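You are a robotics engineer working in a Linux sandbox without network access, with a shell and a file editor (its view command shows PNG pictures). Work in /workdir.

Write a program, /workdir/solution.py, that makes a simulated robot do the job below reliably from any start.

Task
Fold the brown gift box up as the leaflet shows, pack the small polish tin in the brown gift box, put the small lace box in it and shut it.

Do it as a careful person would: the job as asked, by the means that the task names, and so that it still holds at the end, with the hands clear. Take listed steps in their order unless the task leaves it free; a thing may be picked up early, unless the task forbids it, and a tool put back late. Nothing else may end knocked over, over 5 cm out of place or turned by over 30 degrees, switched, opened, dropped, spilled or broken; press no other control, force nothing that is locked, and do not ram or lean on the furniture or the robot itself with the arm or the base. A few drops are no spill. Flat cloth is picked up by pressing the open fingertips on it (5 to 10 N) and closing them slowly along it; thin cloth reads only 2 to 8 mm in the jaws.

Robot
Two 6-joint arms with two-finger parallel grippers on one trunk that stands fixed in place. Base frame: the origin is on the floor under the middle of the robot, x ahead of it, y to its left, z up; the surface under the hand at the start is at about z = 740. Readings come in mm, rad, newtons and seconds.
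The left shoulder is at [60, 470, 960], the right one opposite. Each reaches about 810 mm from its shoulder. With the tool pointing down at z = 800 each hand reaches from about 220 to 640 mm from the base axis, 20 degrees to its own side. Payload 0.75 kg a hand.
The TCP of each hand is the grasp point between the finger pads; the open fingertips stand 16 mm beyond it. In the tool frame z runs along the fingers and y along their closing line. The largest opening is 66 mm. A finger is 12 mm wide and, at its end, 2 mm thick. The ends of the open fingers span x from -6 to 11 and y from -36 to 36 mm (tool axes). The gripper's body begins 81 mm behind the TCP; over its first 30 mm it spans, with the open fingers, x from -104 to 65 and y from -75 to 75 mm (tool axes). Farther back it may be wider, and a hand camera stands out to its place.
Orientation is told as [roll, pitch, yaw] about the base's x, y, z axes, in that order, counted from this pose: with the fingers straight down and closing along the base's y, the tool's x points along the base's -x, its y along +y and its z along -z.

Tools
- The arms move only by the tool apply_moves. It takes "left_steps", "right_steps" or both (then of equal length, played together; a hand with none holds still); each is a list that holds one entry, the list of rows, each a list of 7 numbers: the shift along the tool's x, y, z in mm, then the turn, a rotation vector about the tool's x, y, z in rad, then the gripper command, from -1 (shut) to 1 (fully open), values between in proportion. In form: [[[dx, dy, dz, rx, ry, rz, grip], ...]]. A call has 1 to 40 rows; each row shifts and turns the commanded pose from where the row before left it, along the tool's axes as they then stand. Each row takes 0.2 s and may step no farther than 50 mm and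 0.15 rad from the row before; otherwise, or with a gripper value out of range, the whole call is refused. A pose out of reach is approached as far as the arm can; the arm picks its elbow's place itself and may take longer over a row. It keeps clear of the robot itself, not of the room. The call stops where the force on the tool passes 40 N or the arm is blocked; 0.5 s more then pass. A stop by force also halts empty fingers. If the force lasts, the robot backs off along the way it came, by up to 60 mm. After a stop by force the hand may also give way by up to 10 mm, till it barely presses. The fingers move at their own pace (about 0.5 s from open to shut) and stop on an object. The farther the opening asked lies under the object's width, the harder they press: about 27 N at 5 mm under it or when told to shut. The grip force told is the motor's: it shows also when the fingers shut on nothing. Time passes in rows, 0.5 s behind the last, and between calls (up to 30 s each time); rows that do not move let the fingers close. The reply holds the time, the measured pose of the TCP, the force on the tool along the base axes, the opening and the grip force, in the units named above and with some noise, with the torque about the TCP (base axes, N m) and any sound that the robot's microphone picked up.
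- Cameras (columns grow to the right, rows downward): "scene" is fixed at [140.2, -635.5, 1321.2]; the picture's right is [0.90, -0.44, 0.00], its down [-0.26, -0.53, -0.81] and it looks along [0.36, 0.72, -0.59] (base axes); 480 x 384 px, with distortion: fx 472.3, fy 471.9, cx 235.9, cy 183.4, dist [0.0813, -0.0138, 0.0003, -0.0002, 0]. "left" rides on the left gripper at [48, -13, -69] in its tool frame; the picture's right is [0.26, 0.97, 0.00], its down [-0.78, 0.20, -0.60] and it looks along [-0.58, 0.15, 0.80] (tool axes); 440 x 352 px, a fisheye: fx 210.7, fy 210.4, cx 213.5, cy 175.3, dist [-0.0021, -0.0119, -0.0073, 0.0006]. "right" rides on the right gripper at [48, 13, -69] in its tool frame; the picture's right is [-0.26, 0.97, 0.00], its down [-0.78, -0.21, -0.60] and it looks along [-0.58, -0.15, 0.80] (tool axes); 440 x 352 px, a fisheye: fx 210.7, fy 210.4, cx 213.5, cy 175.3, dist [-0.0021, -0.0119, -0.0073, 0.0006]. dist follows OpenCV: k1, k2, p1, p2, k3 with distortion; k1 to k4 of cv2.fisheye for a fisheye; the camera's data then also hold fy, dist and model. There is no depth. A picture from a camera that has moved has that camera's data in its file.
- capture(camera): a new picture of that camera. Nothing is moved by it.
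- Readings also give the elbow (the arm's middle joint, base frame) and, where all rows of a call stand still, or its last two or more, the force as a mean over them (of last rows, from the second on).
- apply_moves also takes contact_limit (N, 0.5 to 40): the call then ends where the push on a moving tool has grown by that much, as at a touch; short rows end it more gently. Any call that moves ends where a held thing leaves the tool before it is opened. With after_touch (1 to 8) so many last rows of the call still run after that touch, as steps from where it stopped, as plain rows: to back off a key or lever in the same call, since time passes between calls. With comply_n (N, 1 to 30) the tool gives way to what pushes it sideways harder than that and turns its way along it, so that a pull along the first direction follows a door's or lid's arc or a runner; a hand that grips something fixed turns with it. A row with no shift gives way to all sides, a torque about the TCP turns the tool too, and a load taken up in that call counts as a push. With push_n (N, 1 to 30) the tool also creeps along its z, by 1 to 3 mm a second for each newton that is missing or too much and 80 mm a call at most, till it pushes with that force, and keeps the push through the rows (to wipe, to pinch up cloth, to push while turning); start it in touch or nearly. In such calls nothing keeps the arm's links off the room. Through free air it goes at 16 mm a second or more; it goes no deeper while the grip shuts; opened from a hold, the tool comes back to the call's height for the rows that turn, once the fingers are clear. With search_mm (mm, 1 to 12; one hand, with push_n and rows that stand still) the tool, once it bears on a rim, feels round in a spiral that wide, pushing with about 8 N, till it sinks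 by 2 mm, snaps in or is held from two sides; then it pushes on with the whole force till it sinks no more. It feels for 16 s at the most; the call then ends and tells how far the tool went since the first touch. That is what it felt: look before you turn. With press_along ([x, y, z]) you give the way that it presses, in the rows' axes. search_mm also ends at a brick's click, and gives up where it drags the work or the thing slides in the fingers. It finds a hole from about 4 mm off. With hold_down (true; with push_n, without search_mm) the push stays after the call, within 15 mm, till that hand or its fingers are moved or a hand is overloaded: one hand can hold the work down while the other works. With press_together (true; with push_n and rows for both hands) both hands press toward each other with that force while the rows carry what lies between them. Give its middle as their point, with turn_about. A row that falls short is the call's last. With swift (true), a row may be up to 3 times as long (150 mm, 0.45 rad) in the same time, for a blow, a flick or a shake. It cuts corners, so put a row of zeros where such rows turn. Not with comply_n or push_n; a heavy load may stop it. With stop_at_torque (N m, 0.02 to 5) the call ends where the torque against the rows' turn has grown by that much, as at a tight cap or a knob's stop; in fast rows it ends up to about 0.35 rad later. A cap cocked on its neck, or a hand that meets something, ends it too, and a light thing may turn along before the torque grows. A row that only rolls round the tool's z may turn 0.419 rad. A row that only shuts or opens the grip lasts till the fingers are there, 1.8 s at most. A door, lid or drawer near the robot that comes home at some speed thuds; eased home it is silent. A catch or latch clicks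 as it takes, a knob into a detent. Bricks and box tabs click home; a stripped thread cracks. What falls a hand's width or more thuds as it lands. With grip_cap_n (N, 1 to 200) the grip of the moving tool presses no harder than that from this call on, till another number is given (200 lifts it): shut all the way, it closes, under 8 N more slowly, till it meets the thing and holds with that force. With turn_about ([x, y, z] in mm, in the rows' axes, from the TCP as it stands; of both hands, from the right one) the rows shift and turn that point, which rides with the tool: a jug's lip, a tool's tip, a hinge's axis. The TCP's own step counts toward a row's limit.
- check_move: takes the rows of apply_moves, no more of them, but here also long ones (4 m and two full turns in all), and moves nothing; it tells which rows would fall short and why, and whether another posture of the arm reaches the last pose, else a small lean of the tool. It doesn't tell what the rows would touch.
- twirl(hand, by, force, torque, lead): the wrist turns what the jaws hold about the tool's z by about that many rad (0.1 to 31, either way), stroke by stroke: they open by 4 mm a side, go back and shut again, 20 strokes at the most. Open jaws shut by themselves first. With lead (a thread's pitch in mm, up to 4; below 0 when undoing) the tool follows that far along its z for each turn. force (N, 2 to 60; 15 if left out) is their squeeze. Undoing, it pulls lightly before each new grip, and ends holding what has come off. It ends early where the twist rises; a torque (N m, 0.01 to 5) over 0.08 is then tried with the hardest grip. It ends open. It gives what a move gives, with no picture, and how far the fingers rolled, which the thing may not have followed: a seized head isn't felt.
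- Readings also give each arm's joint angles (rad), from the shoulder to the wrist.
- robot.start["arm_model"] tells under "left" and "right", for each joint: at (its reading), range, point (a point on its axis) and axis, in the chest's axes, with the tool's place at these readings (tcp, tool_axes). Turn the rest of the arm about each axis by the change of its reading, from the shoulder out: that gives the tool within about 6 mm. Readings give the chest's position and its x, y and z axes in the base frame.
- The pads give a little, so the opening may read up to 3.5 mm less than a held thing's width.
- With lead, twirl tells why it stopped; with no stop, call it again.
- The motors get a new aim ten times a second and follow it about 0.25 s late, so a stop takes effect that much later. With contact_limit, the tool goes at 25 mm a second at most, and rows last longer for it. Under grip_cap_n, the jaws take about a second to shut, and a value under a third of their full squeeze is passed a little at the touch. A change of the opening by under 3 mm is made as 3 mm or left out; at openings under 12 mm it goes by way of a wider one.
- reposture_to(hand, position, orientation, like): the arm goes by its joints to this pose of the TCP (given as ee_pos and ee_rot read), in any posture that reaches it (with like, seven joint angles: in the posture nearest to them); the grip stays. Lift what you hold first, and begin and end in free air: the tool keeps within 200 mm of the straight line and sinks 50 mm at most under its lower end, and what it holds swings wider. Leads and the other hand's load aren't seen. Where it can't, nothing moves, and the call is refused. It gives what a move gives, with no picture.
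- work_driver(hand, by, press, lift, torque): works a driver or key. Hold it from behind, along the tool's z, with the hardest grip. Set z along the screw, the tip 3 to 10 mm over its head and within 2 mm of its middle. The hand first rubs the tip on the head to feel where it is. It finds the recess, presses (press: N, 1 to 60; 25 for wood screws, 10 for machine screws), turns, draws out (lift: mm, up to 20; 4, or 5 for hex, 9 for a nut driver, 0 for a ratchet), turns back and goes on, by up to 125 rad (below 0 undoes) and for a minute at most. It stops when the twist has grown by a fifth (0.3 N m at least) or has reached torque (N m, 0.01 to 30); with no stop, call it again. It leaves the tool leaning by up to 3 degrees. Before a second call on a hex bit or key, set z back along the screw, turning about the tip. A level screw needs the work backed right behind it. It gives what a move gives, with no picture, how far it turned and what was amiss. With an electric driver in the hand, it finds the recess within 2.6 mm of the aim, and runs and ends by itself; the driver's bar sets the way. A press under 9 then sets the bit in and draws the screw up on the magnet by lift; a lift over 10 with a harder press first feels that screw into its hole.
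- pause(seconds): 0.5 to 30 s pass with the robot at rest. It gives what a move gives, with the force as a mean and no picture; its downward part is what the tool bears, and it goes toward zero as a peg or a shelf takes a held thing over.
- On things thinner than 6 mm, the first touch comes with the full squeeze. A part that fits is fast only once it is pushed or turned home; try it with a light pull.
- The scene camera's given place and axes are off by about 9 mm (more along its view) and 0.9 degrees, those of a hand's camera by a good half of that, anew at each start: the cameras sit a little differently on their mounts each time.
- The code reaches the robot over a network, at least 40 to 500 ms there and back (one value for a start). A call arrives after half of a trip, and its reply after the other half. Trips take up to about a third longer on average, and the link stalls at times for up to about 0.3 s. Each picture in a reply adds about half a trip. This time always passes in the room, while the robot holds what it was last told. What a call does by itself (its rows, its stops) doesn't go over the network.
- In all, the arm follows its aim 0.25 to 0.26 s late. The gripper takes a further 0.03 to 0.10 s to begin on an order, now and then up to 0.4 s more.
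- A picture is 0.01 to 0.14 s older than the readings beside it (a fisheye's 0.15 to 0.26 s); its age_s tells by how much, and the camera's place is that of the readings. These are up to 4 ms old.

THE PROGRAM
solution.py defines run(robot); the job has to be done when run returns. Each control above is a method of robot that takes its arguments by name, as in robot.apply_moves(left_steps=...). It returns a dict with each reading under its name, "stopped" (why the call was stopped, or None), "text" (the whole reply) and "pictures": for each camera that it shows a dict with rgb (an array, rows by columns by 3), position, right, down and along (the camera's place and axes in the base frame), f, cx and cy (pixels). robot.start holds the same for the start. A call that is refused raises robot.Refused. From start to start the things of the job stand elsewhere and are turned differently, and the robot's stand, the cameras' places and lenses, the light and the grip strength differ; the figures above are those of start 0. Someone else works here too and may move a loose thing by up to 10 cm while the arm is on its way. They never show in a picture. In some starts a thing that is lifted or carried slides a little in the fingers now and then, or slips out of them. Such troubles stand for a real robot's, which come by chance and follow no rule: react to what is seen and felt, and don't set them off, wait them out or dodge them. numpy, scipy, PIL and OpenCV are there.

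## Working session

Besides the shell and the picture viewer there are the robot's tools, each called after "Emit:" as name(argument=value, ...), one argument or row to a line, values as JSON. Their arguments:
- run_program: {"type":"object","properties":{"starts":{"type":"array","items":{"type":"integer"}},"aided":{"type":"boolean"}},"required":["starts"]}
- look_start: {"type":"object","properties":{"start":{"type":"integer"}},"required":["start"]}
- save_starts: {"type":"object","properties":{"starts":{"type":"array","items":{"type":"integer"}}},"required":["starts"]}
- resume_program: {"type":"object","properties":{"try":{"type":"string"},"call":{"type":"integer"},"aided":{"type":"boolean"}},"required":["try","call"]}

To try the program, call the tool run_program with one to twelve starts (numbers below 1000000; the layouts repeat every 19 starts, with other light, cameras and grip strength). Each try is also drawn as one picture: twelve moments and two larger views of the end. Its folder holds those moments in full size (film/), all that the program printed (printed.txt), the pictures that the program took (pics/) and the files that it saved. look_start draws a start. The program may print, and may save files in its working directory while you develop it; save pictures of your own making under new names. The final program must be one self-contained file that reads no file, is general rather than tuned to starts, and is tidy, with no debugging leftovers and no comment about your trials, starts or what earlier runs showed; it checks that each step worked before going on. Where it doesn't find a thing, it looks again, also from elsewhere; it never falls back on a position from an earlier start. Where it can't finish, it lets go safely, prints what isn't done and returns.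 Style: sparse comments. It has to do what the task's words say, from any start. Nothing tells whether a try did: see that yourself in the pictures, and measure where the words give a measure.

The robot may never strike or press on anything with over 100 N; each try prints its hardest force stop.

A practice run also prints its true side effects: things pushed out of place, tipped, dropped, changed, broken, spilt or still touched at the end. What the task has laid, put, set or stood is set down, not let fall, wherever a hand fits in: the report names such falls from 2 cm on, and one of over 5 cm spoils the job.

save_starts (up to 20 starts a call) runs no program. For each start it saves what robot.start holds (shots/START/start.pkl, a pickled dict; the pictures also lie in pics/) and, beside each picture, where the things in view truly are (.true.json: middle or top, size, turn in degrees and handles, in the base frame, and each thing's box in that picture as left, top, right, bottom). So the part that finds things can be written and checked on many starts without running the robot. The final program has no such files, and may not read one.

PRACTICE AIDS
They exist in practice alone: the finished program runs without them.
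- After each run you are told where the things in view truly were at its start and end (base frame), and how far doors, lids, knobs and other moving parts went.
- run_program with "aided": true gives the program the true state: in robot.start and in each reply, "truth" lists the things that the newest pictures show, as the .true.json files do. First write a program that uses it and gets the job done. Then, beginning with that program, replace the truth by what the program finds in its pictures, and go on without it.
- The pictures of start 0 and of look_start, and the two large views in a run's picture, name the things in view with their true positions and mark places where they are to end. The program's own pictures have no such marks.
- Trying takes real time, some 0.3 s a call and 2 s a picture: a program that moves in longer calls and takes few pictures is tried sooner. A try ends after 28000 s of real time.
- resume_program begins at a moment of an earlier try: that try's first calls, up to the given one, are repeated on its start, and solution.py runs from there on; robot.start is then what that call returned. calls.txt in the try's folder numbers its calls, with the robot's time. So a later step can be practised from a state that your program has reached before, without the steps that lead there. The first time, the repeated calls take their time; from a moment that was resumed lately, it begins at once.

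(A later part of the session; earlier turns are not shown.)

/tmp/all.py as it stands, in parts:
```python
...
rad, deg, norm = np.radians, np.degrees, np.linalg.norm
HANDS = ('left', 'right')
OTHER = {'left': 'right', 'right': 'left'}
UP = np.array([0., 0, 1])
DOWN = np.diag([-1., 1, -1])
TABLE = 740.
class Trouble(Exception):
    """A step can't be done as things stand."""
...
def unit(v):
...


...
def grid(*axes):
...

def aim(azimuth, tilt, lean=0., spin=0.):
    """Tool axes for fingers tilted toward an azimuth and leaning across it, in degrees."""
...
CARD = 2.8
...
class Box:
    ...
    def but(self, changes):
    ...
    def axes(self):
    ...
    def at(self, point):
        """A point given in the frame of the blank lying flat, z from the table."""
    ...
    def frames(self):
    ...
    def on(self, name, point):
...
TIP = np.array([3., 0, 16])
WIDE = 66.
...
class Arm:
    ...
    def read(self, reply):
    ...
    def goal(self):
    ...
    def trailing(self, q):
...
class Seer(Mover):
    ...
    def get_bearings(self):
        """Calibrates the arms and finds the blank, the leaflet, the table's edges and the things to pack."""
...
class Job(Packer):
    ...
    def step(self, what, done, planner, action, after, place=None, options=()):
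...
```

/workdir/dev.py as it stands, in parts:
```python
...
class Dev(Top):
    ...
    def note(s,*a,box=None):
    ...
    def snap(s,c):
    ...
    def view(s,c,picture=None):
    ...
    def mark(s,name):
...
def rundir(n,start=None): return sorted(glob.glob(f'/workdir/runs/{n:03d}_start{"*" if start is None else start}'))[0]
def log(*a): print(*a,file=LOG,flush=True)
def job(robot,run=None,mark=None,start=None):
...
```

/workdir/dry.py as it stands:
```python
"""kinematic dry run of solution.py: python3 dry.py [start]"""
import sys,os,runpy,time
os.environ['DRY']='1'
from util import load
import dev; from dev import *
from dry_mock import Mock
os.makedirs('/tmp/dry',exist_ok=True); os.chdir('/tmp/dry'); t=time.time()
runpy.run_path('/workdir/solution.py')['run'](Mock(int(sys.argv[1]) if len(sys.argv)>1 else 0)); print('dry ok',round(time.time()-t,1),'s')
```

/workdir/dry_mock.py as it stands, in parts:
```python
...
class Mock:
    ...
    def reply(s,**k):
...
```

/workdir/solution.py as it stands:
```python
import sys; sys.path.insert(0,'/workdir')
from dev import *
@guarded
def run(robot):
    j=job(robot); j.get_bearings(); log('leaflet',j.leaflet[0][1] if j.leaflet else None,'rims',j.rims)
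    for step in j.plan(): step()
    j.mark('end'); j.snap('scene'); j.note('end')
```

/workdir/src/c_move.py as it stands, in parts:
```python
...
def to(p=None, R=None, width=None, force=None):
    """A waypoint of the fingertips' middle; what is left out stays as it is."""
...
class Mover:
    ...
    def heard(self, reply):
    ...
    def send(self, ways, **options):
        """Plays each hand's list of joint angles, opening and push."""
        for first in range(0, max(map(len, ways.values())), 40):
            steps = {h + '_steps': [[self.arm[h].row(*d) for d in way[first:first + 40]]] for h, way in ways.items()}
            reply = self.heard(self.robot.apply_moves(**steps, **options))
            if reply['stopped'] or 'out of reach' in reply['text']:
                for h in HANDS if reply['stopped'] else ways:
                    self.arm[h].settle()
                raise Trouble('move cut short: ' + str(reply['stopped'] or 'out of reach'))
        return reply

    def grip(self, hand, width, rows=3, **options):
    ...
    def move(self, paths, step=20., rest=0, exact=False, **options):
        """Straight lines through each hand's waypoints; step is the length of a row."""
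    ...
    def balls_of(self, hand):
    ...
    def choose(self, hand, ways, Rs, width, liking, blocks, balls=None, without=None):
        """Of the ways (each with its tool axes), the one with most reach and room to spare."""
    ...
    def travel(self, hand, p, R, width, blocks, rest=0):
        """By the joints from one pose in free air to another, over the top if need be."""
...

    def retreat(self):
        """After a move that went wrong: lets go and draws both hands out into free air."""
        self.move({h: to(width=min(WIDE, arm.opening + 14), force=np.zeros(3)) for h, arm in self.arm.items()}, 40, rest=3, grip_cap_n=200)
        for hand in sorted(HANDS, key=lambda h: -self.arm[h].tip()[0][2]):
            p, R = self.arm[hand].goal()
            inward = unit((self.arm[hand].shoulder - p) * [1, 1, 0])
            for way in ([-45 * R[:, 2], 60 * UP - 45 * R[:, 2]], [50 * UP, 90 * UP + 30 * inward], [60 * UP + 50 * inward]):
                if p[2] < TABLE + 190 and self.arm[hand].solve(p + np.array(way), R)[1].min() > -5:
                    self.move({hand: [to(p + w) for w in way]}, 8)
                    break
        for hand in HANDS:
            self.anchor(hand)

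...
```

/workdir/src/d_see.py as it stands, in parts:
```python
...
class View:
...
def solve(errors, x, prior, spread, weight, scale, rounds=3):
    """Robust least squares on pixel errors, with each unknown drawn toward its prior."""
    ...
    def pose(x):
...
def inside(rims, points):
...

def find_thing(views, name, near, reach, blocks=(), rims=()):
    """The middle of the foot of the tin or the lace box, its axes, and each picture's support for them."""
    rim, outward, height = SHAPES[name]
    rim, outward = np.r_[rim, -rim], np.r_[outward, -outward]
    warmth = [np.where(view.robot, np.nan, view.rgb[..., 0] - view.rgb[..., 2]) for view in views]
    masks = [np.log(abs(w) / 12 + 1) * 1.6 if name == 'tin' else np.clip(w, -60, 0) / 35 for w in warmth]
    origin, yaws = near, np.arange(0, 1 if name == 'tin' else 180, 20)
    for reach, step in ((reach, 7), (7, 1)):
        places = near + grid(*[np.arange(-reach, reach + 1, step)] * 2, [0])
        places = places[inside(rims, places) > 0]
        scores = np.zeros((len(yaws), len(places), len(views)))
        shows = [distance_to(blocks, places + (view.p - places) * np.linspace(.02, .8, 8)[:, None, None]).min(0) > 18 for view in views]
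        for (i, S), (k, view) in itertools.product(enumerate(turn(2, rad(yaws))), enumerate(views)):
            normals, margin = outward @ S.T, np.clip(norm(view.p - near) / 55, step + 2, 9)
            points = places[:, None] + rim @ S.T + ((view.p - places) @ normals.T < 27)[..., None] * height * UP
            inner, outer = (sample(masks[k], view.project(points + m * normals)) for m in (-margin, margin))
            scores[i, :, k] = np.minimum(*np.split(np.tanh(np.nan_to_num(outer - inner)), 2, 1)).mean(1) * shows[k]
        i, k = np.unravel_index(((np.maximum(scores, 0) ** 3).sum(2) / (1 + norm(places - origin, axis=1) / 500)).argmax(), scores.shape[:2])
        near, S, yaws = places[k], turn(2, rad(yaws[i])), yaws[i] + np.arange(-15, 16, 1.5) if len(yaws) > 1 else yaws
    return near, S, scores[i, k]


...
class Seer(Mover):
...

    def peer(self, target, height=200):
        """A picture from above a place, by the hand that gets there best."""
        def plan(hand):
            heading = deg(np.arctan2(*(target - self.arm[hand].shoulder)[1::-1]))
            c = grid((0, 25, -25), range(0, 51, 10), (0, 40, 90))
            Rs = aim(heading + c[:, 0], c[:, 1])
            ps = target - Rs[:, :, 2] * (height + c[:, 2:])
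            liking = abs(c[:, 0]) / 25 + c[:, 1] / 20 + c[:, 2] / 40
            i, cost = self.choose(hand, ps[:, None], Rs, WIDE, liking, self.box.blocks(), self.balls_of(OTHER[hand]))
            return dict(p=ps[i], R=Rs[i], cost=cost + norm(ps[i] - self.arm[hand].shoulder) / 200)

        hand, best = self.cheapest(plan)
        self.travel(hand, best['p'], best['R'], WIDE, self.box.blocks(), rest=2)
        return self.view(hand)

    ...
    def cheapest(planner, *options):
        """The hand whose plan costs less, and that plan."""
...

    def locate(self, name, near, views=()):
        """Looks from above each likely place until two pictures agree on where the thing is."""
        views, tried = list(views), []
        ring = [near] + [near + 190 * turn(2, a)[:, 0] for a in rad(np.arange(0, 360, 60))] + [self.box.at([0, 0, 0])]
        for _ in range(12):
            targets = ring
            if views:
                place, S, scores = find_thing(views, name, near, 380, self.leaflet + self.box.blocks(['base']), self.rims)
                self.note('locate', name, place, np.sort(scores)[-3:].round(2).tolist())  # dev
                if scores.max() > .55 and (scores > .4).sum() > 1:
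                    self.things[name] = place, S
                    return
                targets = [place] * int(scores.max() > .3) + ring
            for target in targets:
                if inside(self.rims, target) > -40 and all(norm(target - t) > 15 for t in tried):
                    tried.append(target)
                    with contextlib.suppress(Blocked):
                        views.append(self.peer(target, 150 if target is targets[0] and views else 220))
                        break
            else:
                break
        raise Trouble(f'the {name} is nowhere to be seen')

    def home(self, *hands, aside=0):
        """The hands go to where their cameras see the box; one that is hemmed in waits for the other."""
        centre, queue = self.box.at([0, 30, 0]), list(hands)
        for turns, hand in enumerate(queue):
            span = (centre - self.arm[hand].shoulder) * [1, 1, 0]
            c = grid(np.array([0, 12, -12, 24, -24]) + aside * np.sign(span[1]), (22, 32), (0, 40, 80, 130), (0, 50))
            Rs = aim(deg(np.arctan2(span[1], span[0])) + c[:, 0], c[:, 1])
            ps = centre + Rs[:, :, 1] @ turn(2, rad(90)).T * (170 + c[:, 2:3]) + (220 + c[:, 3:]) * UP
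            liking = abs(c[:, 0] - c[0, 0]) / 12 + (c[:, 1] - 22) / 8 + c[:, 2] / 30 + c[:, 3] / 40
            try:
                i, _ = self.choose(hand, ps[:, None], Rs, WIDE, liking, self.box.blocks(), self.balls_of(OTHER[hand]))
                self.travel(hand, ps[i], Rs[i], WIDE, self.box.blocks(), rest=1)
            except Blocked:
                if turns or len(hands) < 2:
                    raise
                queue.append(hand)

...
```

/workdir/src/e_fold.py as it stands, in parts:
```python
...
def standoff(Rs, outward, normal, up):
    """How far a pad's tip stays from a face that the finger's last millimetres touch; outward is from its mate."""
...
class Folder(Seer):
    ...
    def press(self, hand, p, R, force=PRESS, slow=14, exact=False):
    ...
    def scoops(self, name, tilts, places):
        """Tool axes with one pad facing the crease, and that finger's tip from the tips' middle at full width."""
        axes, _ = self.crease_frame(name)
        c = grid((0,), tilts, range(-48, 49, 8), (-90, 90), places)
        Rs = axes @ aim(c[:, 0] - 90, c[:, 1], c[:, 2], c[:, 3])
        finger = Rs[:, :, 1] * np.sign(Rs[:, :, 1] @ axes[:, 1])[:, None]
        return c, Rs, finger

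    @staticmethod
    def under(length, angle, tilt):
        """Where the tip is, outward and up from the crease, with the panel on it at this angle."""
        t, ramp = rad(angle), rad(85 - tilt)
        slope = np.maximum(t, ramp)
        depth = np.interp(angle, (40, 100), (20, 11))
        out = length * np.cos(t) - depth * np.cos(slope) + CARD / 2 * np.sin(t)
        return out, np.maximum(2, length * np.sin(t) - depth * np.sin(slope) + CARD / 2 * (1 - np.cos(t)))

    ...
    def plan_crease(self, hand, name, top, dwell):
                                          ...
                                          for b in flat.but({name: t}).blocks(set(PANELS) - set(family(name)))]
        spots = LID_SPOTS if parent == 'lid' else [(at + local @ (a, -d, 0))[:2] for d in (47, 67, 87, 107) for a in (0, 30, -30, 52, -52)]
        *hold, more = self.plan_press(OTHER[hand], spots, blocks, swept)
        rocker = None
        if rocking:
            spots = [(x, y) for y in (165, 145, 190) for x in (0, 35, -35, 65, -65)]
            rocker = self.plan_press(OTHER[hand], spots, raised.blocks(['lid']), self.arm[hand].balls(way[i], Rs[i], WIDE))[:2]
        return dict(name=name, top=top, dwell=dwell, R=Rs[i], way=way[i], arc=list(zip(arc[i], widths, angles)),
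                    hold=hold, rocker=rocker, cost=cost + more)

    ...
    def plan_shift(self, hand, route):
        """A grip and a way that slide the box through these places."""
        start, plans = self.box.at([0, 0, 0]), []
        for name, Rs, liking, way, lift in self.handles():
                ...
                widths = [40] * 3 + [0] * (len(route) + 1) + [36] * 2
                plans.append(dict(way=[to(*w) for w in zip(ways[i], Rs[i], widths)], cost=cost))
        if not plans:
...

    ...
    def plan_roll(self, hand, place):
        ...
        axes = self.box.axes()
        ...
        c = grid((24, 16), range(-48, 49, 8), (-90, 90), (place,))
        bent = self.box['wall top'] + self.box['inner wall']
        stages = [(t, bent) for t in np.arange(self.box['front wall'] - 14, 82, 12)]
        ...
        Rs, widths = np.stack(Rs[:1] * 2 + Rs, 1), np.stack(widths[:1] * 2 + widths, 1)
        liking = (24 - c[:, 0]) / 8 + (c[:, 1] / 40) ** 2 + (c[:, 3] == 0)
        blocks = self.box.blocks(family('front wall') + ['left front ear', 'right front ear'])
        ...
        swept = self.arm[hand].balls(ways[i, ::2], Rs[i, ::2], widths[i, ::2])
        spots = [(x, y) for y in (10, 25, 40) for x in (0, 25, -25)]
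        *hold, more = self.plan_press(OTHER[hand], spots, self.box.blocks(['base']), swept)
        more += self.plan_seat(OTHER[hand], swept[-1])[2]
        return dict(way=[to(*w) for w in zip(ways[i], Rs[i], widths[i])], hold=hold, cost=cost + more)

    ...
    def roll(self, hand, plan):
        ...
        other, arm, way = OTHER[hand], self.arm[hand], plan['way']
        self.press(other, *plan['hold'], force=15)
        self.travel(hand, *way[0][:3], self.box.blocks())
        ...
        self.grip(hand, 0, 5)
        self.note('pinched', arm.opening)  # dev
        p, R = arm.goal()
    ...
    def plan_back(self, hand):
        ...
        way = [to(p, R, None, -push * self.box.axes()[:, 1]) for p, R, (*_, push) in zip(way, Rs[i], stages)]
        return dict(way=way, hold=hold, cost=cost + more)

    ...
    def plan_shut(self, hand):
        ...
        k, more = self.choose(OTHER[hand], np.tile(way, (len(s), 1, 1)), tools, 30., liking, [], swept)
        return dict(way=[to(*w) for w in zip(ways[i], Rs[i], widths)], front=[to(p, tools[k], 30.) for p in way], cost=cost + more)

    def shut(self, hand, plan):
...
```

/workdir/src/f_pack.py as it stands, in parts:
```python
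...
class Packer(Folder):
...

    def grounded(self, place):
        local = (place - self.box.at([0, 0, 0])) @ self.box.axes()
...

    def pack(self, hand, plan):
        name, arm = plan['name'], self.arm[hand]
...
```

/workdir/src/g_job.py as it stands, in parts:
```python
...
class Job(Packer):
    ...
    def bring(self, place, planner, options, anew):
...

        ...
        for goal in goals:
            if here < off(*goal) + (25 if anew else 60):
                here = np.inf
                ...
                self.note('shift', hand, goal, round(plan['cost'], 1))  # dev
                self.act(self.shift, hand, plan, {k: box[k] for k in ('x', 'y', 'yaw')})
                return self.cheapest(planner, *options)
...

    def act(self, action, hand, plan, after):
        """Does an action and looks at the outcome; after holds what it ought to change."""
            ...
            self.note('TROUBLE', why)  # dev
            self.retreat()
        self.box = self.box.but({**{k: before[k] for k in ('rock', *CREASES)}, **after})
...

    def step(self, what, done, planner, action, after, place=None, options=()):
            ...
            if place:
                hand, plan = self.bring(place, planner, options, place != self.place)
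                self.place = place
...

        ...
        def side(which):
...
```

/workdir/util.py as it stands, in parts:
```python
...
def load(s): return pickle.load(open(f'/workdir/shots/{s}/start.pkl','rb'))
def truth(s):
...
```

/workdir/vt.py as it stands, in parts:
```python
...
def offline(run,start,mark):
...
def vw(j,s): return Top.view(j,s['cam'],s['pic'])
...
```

View /workdir/v/a.png

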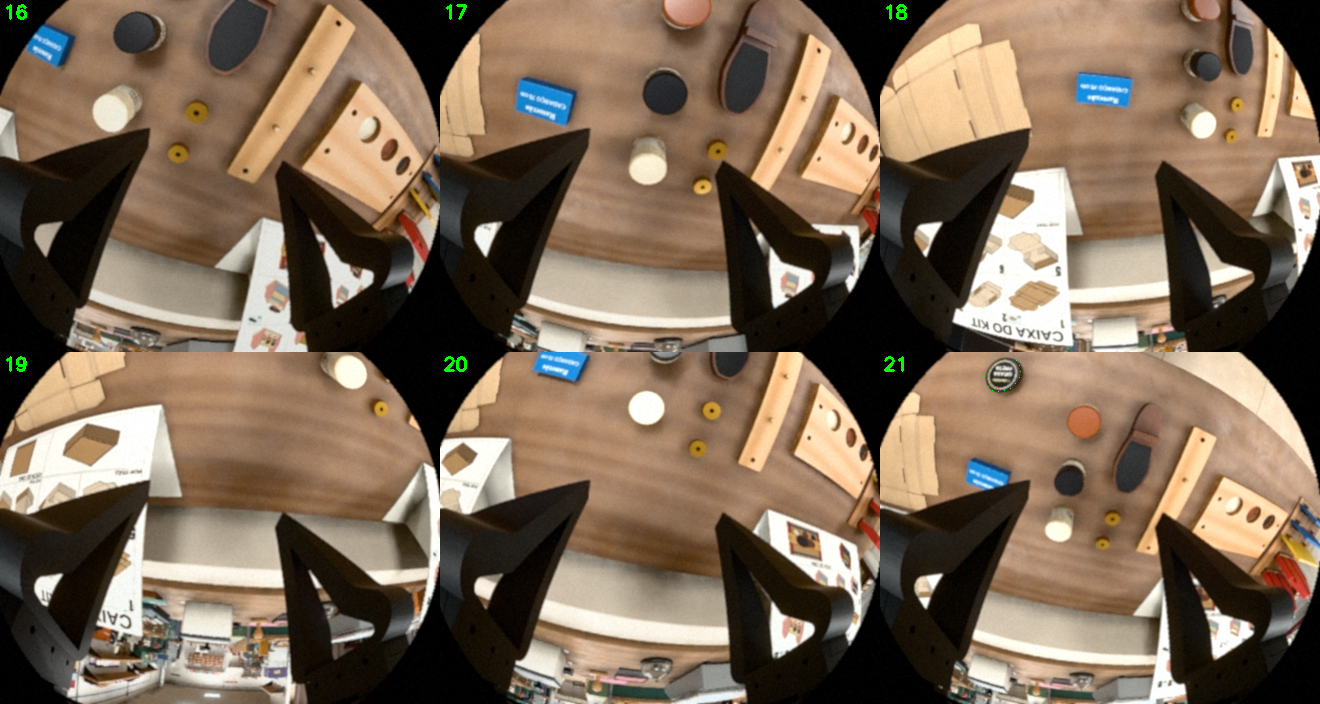

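```bash
cd /workdir && cp -r src old/src_run55 && cat > ed.py <<'EOF'
"""edit helpers"""
class F:
    def __init__(s,n): s.n='/workdir/src/'+n if '/' not in n else n; s.s=open(s.n).read()
    def rep(s,a,b,new):
        i=s.s.index(a); j=s.s.index(b,i) if b else len(s.s); s.s=s.s[:i]+new+s.s[j:]; return s
    def sub(s,a,b):
        assert s.s.count(a)==1,(a,s.s.count(a)); s.s=s.s.replace(a,b); return s
    def save(s): open(s.n,'w').write(s.s)
EOF
cat > /tmp/e.py <<'EOF'
import sys; sys.path.insert(0,'/workdir')
from ed import F
f=F('c_move.py')
f.rep("    def retreat(self)",None,'''    def retreat(self, first, wedged=None):
        """After a move that went wrong: lets go and draws the hands out, upward unless wedged under a panel."""
        for hand in (first, OTHER[first]):
            arm = self.arm[hand]
            for _ in range(3):
                with contextlib.suppress(Trouble):
                    if arm.opening > 1.5:
                        self.grip(hand, min(WIDE, arm.opening + 12), 4, grip_cap_n=200)
                    p, R = arm.goal()
                    back = -50 * R[:, 2] * (hand == wedged)
                    way = p + np.array([back, back + max(0, TABLE + 130 - p[2]) * UP])
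                    if arm.solve(way, R)[1].min() > -5:
                        self.move({hand: [to(w, force=np.zeros(3)) for w in way]}, 8)
                    else:
                        self.send({hand: [(arm.wanted - [0, .02 * k, 0, 0, 0, 0], arm.width, np.zeros(3)) for k in range(12)]})
                    break
        for hand in HANDS:
            self.anchor(hand)

    def anchor(self, hand):
        """Ties the command to a known pose again; the hand is in free air."""
        arm = self.arm[hand]
        arm.wanted = arm.q.copy()
        p, R = arm.sent = arm.pose(arm.q - arm.trailing(arm.q))
        angles = Rotation.from_matrix(R @ DOWN).as_euler('xyz')
        with contextlib.suppress(self.robot.Refused):
            self.heard(self.robot.reposture_to(hand=hand, position=list(map(float, p - R @ TIP)), orientation=list(map(float, angles))))
''')
f.sub("""                raise Trouble('move cut short: ' + str(reply['stopped'] or 'out of reach'))""",
"""                raise Trouble(reply['stopped'] or 'the arm fell short')""")
f.save()
f=F('d_see.py')
f.rep("    def peer(self","    @staticmethod",'''    def peer(self, target, distance, unlike=()):
        """A picture from above a place, by the hand that gets there best and from a new side."""
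        def plan(hand):
            heading = deg(np.arctan2(*(target - self.arm[hand].shoulder)[1::-1]))
            c = grid((0, 25, -25), range(-20, 41, 10), (0, 20, -20), (0, 40, 90))
            Rs, (Rm, pm) = aim(heading + c[:, 0], c[:, 1], c[:, 2]), self.mount[hand]
            sight = Rs @ Rm @ unit([0, -.4, 1])
            ps = target - sight * (distance + c[:, 3:]) - Rs @ pm
            liking = abs(c[:, 0]) / 25 + 12 * (1 + sight[:, 2]) + c[:, 3] / 40 + sum(3 * (sight @ other > .95) for other in unlike)
            i, cost = self.choose(hand, ps[:, None], Rs, WIDE, liking, self.box.blocks(), self.balls_of(OTHER[hand]))
            return dict(p=ps[i], R=Rs[i], cost=cost + norm(ps[i] - self.arm[hand].shoulder) / 200)

        hand, best = self.cheapest(plan)
        self.travel(hand, best['p'], best['R'], WIDE, self.box.blocks(), rest=2)
        return self.view(hand)

''')
f.rep("    def locate(self","    def home(",'''    def locate(self, name, near, views=()):
        """Looks over the table, nearest places first, till two pictures from different sides agree on the thing."""
        views, checked = list(views), []
        targets = sorted(grid((330, 480), range(-450, 451, 180), [TABLE]), key=lambda p: norm(p - near))
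        targets = [p for p in [near, *targets] if inside(self.rims, p) > -60]
        while len(checked) < 12:
            blocks = self.leaflet + self.box.blocks(['base'])
            ruled_out = [p for p in checked if sum(norm(p - other) < 30 for other in checked) > 1]
            place, S, scores = find_thing(views, name, near, 420, blocks, self.rims, ruled_out) if views else (near, None, np.zeros(1))
            self.note('locate', name, place, np.sort(scores)[-3:].round(2).tolist())  # dev
            sights = [unit(place - view.p) for view, score in zip(views, scores) if score > .6]
            if scores.max() > .72 and any(a @ b < .97 for a in sights for b in sights):
                self.things[name] = self.grounded(place), S
                return
            with contextlib.suppress(Blocked):
                if scores.max() > (.62 if targets else .35):
                    checked.append(place)
                    views.append(self.peer(place, 240, sights))
                elif targets:
                    views.append(self.peer(targets.pop(0), 310))
                else:
                    break
        raise Trouble(f'the {name} is nowhere to be seen')

    def grounded(self, place):
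        local = (place - self.box.at([0, 0, 0])) @ self.box.axes()
        return np.r_[place[:2], TABLE + CARD * (abs(local[:2]) < (86, 66)).all()]

''')
f.sub("def find_thing(views, name, near, reach, blocks=(), rims=()):","def find_thing(views, name, near, reach, blocks, rims, ruled_out=()):")
f.sub("""        places = places[inside(rims, places) > 0]
""","""        allowed = np.min([inside(rims, places)] + [norm(places - p, axis=1) - 30 for p in ruled_out], 0)
        places = places[allowed >= min(allowed.max(), -step)]
""")
f.save()
f=F('f_pack.py')
f.rep("    def grounded","    def pack(","")
f.save()
f=F('e_fold.py')
f.rep("        bent = self.box['wall top']","        liking = (24 - c",'''        wall, bent = self.box['front wall'], max(self.box['wall top'] + self.box['inner wall'], 4)
        knots = np.array([(wall - 14, bent), (86, bent), (86, 80), (90, 130), (90, 156)] if bent < 40 else
                         [(wall - 10, bent - 10), (min(wall + 15, 86), min(bent + 25, 130)), (88, 135), (90, 156)], float)
        stages = np.concatenate([np.linspace(a, b, int(norm(b - a) / 14) + 1, False) for a, b in zip(knots, knots[1:])] + [knots[-1:]])
        ways, Rs, widths, pushes = [], [], [], []
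        for wall, over in stages:
            box = self.box.but({'front wall': wall, 'wall top': over * .6, 'inner wall': over * .4})
            R, t = box.frames()['inner wall']
            tool = axes @ aim(90, (c[:, 0] + 4) * np.interp(over, (100, 160), (1, 0)) - 4, c[:, 1], c[:, 2])
            finger = tool[:, :, 1] * np.sign(tool[:, :, 1] @ inward)[:, None]
            tip = R @ [0, -121.3 - np.interp(over, (110, 160), (36, 38)), 0] + t + c[:, 3:] * axes[:, 0]
            tip -= R[:, 2] * standoff(tool, finger, -R[:, 2], 10)[:, None]
            behind = (tip - box.on('front wall', [0, -114.7, -CARD / 2])) @ inward + np.interp(over, (60, 100, 150), (25, 14, 8))
            widths.append(np.clip(behind / (finger @ inward), 30, WIDE))
            ways.append(tip - finger * widths[-1][:, None] / 2)
            Rs.append(tool)
            pushes.append(R[:, 2] * np.interp(over, (5, 15, 40, 100), (1, 4, 4, 1.5)))
        ways = np.stack([ways[0] + 50 * UP - 30 * inward, ways[0] + 20 * pushes[0] / -norm(pushes[0])] + ways, 1)
        Rs, widths = np.stack(Rs[:1] * 2 + Rs, 1), np.stack(widths[:1] * 2 + widths, 1)
''')
f.sub("""        spots = [(x, y) for y in (10, 25, 40) for x in (0, 25, -25)]""","""        spots = [(x, y) for x in (place * .6, 0, -25, 25) for y in (10, 25, 40)]""")
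f.sub("""        return dict(way=[to(*w) for w in zip(ways[i], Rs[i], widths[i])], hold=hold, cost=cost + more)""",
"""        way = [to(*w) for w in zip(ways[i], Rs[i], widths[i], [np.zeros(3)] * 2 + pushes)]
        return dict(way=way, down=2 + np.argmax(stages[:, 1] > 100), hold=hold, cost=cost + more)""")
f.rep("        self.press(other, *plan['hold'], force=15)","        self.note('pinched'",'''        self.press(other, *plan['hold'], force=18)
        self.travel(hand, *way[0][:3], self.box.blocks())
        self.move({hand: way[1]}, 12, exact=True)
        over, down = way[2:plan['down']], way[plan['down']:]
        self.move({hand: over, other: [to(force=-18 * UP - push * [1, 1, 0]) for *_, push in over]}, 5)
        self.note('over')  # dev
        self.move({hand: down + [to(force=np.zeros(3))]}, 2.5)
        self.note('down')  # dev
        self.grip(hand, 0, 5)
''')
f.sub("""hold=hold, rocker=rocker, cost=cost + more)""","""hold=hold, rocker=rocker, wedged=hand, cost=cost + more)""")
f.sub("""        return dict(way=way, hold=hold, cost=cost + more)""","""        return dict(way=way, hold=hold, wedged=hand, cost=cost + more)""")
f.sub("""front=[to(p, tools[k], 30.) for p in way], cost=cost + more)""","""front=[to(p, tools[k], 30.) for p in way],
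                    wedged=OTHER[hand], cost=cost + more)""")
f.save()
f=F('g_job.py')
f.sub("self.retreat()","self.retreat(hand, plan.get('wedged'))")
f.sub("(25 if anew else 60)","(25 if anew else 45)")
f.sub("place != self.place)","attempt > 0 or place != self.place)")
f.sub("self.act(self.shift, hand, plan, {k: box[k] for k in ('x', 'y', 'yaw')})","self.act(self.shift, hand, plan, {**plan['bends'], **{k: box[k] for k in ('x', 'y', 'yaw')}})")
f.save()
f=F('e_fold.py')
f.sub("""zip(ways[i], Rs[i], widths)], cost=cost))""","""zip(ways[i], Rs[i], widths)], bends={'lid flap': 10} if name == 'lid' else {}, cost=cost))""")
f.save()
f=F('/workdir/dev.py')
f.sub("l[:90]","l[:250 if 'reach' in l else 60]")
f.save()
EOF
python3 /tmp/e.py && python3 dry.py 0 | grep -E "roll|Error|line|dry|TIGHT" ; cat > t.py <<'EOF'
from vt import *
for st in (0,1,2,3,5,13):
    j,S=offline(55,st,'raising the lid'); n=pickle.loads(pickle.load(open(rundir(55,st)+'/marks.pkl','rb'))['raising the lid'])[1]
    V=[vw(j,s) for s in S if s['n']<=n]; T=truth(st)
    p=np.r_[T['small polish tin']['centre'][:2],740]
    pl,_,sc=find_thing(V,'tin',p,7,j.leaflet+j.box.blocks(['base']),j.rims); print(st,'tin',pl-p,sc.round(2)[sc>.1].tolist())
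    for q in ([378,455],[463,455],[548,455],[403,540]):
        q=np.r_[q,740.]+([50,-50,0] if st==1 else [50,0,0] if st==5 else 0)
        pl,_,sc=find_thing(V,'tin',q,21,j.leaflet+j.box.blocks(['base']),j.rims); print('    ',pl-q,sc.round(2)[sc>.2].tolist())
EOF
python3 t.py
```

```text
== rolling the inner wall over call 145 t=0 cpu=15
145 rolling the inner wall over left 2.8 | 
dry ok 13.8 s
0 tin [4. 2. 0.] [0.14, 0.6, 0.9]
     [ 4. -2.  0.] []
     [28. 25.  0.] [0.64]
     [ 4. -1.  0.] []
     [28.  6.  0.] [0.26]
1 tin [ 8. -3.  0.] [0.94, 0.94]
     [  8. -10.   0.] []
     [17. -4.  0.] [0.7]
     [22. -5.  0.] [0.47]
     [ 20. -10.   0.] [0.25]
2 tin [0. 8. 0.] [0.84, 0.62, 0.17]
     [ 1. -2.  0.] []
     [ 4. 11.  0.] [0.47, 0.41, 0.34, 0.27]
     [ 5. 10.  0.] []
     [19. 17.  0.] [0.45]
3 tin [ 1. -3.  0.] [0.24, 0.93, 0.72]
     [  0. -10.   0.] []
     [ 8. 16.  0.] [0.57, 0.4]
     [ 7. 28.  0.] [0.37]
     [18.  5.  0.] []
5 tin [-4.  3.  0.] [0.82, 0.84]
     [-4. -6.  0.] []
     [ 2. 10.  0.] [0.4, 0.33, 0.49, 0.28]
     [-1. -2.  0.] []
     [28.  5.  0.] [0.39]
13 tin [4. 0. 0.] [0.75]
     [9. 0. 0.] []
     [10.  2.  0.] [0.57, 0.42]
     [ 4. -2.  0.] [0.7]
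     [26.  0.  0.] [0.24, 0.56, 0.48]
```

```bash
cd /workdir
cat > mk.py <<'EOF'
"""python3 mk.py [run start 'mark' [nsteps]] -> writes the dev solution.py"""
import sys,pickle,glob
H="import sys; sys.path.insert(0,'/workdir')\nfrom dev import *\n@guarded\ndef run(robot):\n"
E="    j.mark('end'); j.snap('scene'); j.note('end')\n"
if len(sys.argv)<2:
    open('solution.py','w').write(H+"    j=job(robot); j.get_bearings(); log('leaflet',j.leaflet[0][1] if j.leaflet else None,'rims',[round(float(r[1])) for r in j.rims])\n    for step in j.plan(): step()\n"+E)
else:
    run,start,key=int(sys.argv[1]),int(sys.argv[2]),sys.argv[3]; import os; os.environ['DRY']='1'; from dev import *
    M=pickle.load(open(rundir(run,start)+'/marks.pkl','rb')); name=[k for k in M if key in k][0]
    ORDER=['raising the lid','left side','right side','right front ear','left back ear','left front ear','right back ear','front wall','rolling','right lid wing','lid flap','left lid wing','back wall','tin','lace box','shutting']
    k=[i for i,o in enumerate(ORDER) if name.endswith(o) or name.startswith(o)][0]; n=int(sys.argv[4]) if len(sys.argv)>4 else 99
    open('solution.py','w').write(H+f"    j=job(robot,{run},{name!r},{start})\n    for step in list(j.plan())[{k}:{k+n}]: step()\n"+E)
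    print(name,'try',os.path.basename(rundir(run,start)),'call',pickle.loads(M[name])[1])
EOF
python3 mk.py 55 2 rolling; python3 dry.py 2 | tail -4
```

```text
rolling the inner wall over try 055_start2 call 206
350 pressed | 
== end call 353 t=0 cpu=13
353 end | 
dry ok 6.6 s
```

Emit:
resume_program(
  try="055_start2",
  call=206,
  aided=true,
)

```text
start 2: the program ran to its end; ended at 1333 s after 235 calls; force stops 0; side effects: none; picture: runs/056_start2/film.png
truly, at the start (base frame, mm): brown gift box middle [456.0, 42.0, 741.0], turned 150.0 degrees; small polish tin middle [344.0, 313.0, 749.0], turned -52.0 degrees; brown gift box inside top [456.0, 40.0, 743.0], turned 150.0 degrees; small lace box middle [524.0, 301.0, 749.0], turned -67.0 degrees; shoe cream jar middle [378.0, 455.0, 766.0], turned -85.0 degrees; shoe cream jar middle [463.0, 455.0, 766.0], turned -100.0 degrees; shoe cream jar middle [548.0, 455.0, 766.0], turned -70.0 degrees; foot rest middle [403.0, 540.0, 753.0], turned 0.0 degrees; brown gift box right front ear middle [408.0, 177.0, 741.0], turned to -0.0 degrees (shut 90.0, open 0.0); thumb nut middle [528.0, 540.0, 747.0], turned 0.0 degrees; brown gift box inner wall middle [530.0, 167.0, 741.0], turned to -0.0 degrees (shut 90.0, open 0.0); brown gift box wall top middle [516.0, 144.0, 741.0], turned to -0.0 degrees (shut 90.0, open 0.0); brown gift box right side middle [361.0, 98.0, 741.0], turned to 0.0 degrees (shut 90.0, open 0.0); brown gift box front wall middle [502.0, 120.0, 741.0], turned to -0.0 degrees (shut 90.0, open 0.0); thumb nut middle [588.0, 540.0, 747.0], turned 0.0 degrees; top rail middle [463.0, 630.0, 751.0], turned 0.0 degrees
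truly, at the end (base frame, mm): brown gift box right side middle [341.0, 105.0, 766.0], turned to 89.9 degrees (shut 90.0, open 0.0); brown gift box right lid wing middle [343.0, 97.0, 768.0], turned to 94.5 degrees (shut 90.0, open 0.0); brown gift box back wall middle [373.0, 0.0, 766.0], turned to 87.6 degrees (shut 90.0, open 0.0); brown gift box wall top middle [448.0, 108.0, 790.0], turned to 87.9 degrees (shut 90.0, open 0.0); brown gift box lid middle [408.0, 50.0, 786.0], turned to 95.5 degrees (shut 90.0, open 0.0); brown gift box inner wall middle [446.0, 104.0, 766.0], turned to 91.3 degrees (shut 90.0, open 0.0); brown gift box front wall middle [450.0, 110.0, 766.0], turned to 89.4 degrees (shut 90.0, open 0.0); brown gift box left side middle [483.0, 6.0, 766.0], turned to 89.8 degrees (shut 90.0, open 0.0); shoe cream jar middle [378.0, 455.0, 766.0], turned -85.0 degrees; shoe cream jar middle [463.0, 455.0, 766.0], turned -100.0 degrees; shoe cream jar middle [548.0, 455.0, 766.0], turned -70.0 degrees; foot rest middle [403.0, 540.0, 753.0], turned 0.0 degrees
truly, parts that move: brown gift box right front ear turns from 90 (shut) to 0 (open) degrees: -0 at the start, -69.9 to 154.6 on the way, 89.6 at the end; brown gift box inner wall turns from 90 (shut) to 0 (open) degrees: -0 at the start, -0 to 109.5 on the way, 91.3 at the end; brown gift box wall top turns from 90 (shut) to 0 (open) degrees: -0 at the start, -0 to 96.3 on the way, 87.9 at the end; brown gift box right side turns from 90 (shut) to 0 (open) degrees: 0 at the start, 0 to 158.1 on the way, 89.9 at the end; brown gift box front wall turns from 90 (shut) to 0 (open) degrees: -0 at the start, -0 to 90.6 on the way, 89.4 at the end; brown gift box left front ear turns from 90 (shut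) to 0 (open) degrees: -0 at the start, -52.2 to 156.1 on the way, 89.6 at the end; brown gift box left side turns from 90 (shut) to 0 (open) degrees: 0 at the start, 0 to 152.7 on the way, 89.8 at the end; brown gift box back wall turns from 90 (shut) to 0 (open) degrees: -0 at the start, -1.7 to 91.4 on the way, 87.6 at the end
```

```bash
cd /workdir; cut -c1-200 runs/056_start2/log.txt
```

```text
== rolling the inner wall over call 206 t=713 cpu=1
206 rolling the inner wall over left 2.9 | 
214 over | fw=89 wt=68 iw=13 lf=6 rlw=-3 lfe=92
215 down Le[ 0  7 12] | wt=96 iw=38 rs=90 rfe=90 lfe=90
216 pinched 17.2 Le[-3  4 12] | x=419 fw=90 iw=62
221 level 9.2 Le[-3  1 13] Re[ 0  3 -2] | wt=69 iw=108
228 seated Le[-3  3  5] Re[ 1  4 -5] | x=422 y=6 wt=90 iw=89 rlw=0 heard: click, click
235 fit 2 () 0.79 2664 706.0 | #1 d(3 4 0.3) wt:99/90 lf:6/11 rfe:93/90 | lf=11
== folding the right lid wing call 235 t=0 cpu=7
235 shift left [400.  90. 195.] 0.0 | 
244 fit 2 () 0.77 2589 728.0 | #3 d(3 4 0.6) wt:99/89 lf:7/11 rfe:94/90 | x=398 y=85 yaw=195
244 folding the right lid wing right 1.8 Re[ 0 -3 -3] | 
252 held Le[ 0 -4 -1] Re[ 2 -2 -3] | x=395 y=90 rock=10 lid=12 rfe=94 rlw=22
258 top Le[-1 -5 -2] | x=392 yaw=197 rlw=157
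266 fit 2 () 0.77 2705 724.0 | #5 d(3 4 0.5) wt:98/89 lf:7/11 rfe:95/90 | rock=-0 lid=15 rfe=90 rlw=95
== folding the lid flap call 266 t=0 cpu=12
266 folding the lid flap right 1.1 | 
274 held | y=91 rock=2 lid=12 lf=26 rfe=95 lfe=93
278 top Le[ 0 -6 -1] Re[ 1  2 -2] | y=95 rock=9 lf=81
285 fit 2 () 0.79 2974 769.0 | #7 d(4 3 0.6) wt:97/89 iw:86/90 rfe:95/90 | y=91 rock=-0 lid=15 lf=39 rfe=90 lfe=90
== folding the left lid wing call 285 t=0 cpu=14
285 shift left [415.  60. 145.] 0.0 Re[ 2  3 -5] | 
294 fit 2 () 0.79 3165 781.0 | #9 d(3 3 0.4) wt:96/89 iw:85/90 rfe:94/90 rlw:99/95 | x=411 y=57 yaw=145 lfe=93
294 folding the left lid wing right 0.8 Re[-2  3 -5] | 
302 held | x=408 y=60 rock=11 lid=13 rfe=94 llw=24
308 top Le[ 3  0 -1] Re[ 4  2 -1] | y=58 llw=158
316 fit 2 () 0.79 3113 699.0 | #11 d(3 3 0.3) wt:96/89 iw:84/90 rfe:94/90 | rock=-0 lid=15 rfe=90 llw=96
== raising the back wall call 316 t=0 cpu=18
316 raising the back wall right 1.7 Re[-3  0 -6] | 
330 top Le[ 3 -4 -1] Re[ 1 -4 11] | y=62 bw=91 lid=12 lf=42 rbe=111 rlw=97 lfe=90 lbe=111
337 fit 2 () 0.80 2181 516.0 | #13 d(2 4 0.5) wt:95/89 iw:84/90 rfe:94/90 lbe:88/92 | bw=48 lid=19 lf=37 rbe=93 rlw=95 lfe=93 lbe=92
== tin call 337 t=0 cpu=22
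337 tin left 1.8 Re[ 0  4 -1] | 
339 spot tin [344.4 315.7 740. ] 0.93 | #14 true [344. 313. 749.] yaw -52.0
344 gripped 52.8 Re[0 3 3] | 
348 fit 1 () 0.79 2163 538.0 | #15 d(2 4 0.4) wt:95/89 iw:84/90 rfe:94/90 lbe:88/92 | lfe=90 lbe=92
350 set down 52.8 Re[0 2 5] | 
353 spot tin [376.2  87.8 742.8] 0.95 Re[0 2 6] | #16 true [374.  84. 752.] yaw -67.0
357 fit 2 () 0.81 2142 514.0 | #18 d(2 5 0.3) wt:95/89 iw:83/90 rfe:94/90 | 
== lace box call 357 t=0 cpu=23
357 lace box left 2.3 Re[-1  5 -5] | 
359 spot lace box [523.4 306.7 740. ] 0.94 Re[-1  4 -4] | #19 true [524. 301. 749.] yaw -67.0
362 gripped 41.8 Le[ 3  1 -3] Re[-1  3 -4] | 
366 fit 1 () 0.62 1474 279.0 | #20 d(5 4 0.6) wt:95/89 iw:84/90 rfe:94/90 lfe:93/90 | rlw=98 lbe=92
368 set down 41.6 Re[ 0  2 -4] | 
371 spot lace box [441.4  43.  742.8] 0.94 Le[-3 -2  5] Re[ 0  2 -5] | #21 true [440.  39. 752.] yaw -31.0
375 fit 2 () 0.78 2184 473.0 | #23 d(2 4 0.4) wt:95/89 iw:84/90 rfe:94/90 | rlw=95 lfe=93
== shutting the box call 375 t=0 cpu=24
375 shutting the box right 2.5 Re[-2  3 -5] | 
383 half Le[-1 -1  4] Re[2 1 3] | bw=91 lid=52 lfe=90
390 tucked Re[ 3 -2  1] | x=408 lid=58 lf=119
391 down Le[0 4 2] Re[ 2 -1  4] | lf=124
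392 down Le[-1  5  2] Re[ 2 -2  5] | lid=65
393 down Le[0 4 3] Re[ 2 -2  5] | lid=71 lf=114
396 pressed Re[ 2 -1  9] | bw=88 lid=81 lf=95
401 fit 2 () 0.75 2437 633.0 | #25 d(4 2 0.5) wt:96/89 iw:84/90 rfe:94/90 | x=424 y=85 yaw=150 bw=51 lid=45 lf=69 rbe=90 lfe=93
407 fit 4 () 0.75 5296 1459.0 | #27 d(3 4 0.3) wt:95/89 iw:84/90 rfe:94/90 | 
407 shift left [415.  60. 145.] 0.2 Le[ 4  0 -2] Re[ 0  4 -4] | 
416 fit 2 () 0.77 2405 660.0 | #29 d(3 4 0.5) wt:95/88 iw:84/91 rfe:94/90 | x=412 y=56 yaw=145
416 shutting the box right 2.4 Le[ 3  1 -3] Re[-1  5 -4] | 
422 half Le[-1  0  5] | bw=84 lid=64 lfe=90
429 tucked Le[ 2  3 -2] Re[ 3 -3  1] | x=415 y=61 lf=126
430 down Le[0 5 1] Re[ 3 -2  4] | lid=67
431 down Le[0 5 2] Re[ 3 -2  5] | lid=71 lf=124
432 down Le[1 4 0] Re[ 3 -4  5] | lid=76 lf=118
435 pressed Re[ 1  5 -4] | x=411 y=55 lid=96 lf=84 rfe=94
440 fit 2 () 0.83 2277 451.0 | #31 d(5 4 0.5) wt:95/88 iw:84/91 rfe:94/90 | rfe=90 lfe=95
== end call 440 t=0 cpu=46
441 end Re[ 2  4 -3] | 
```

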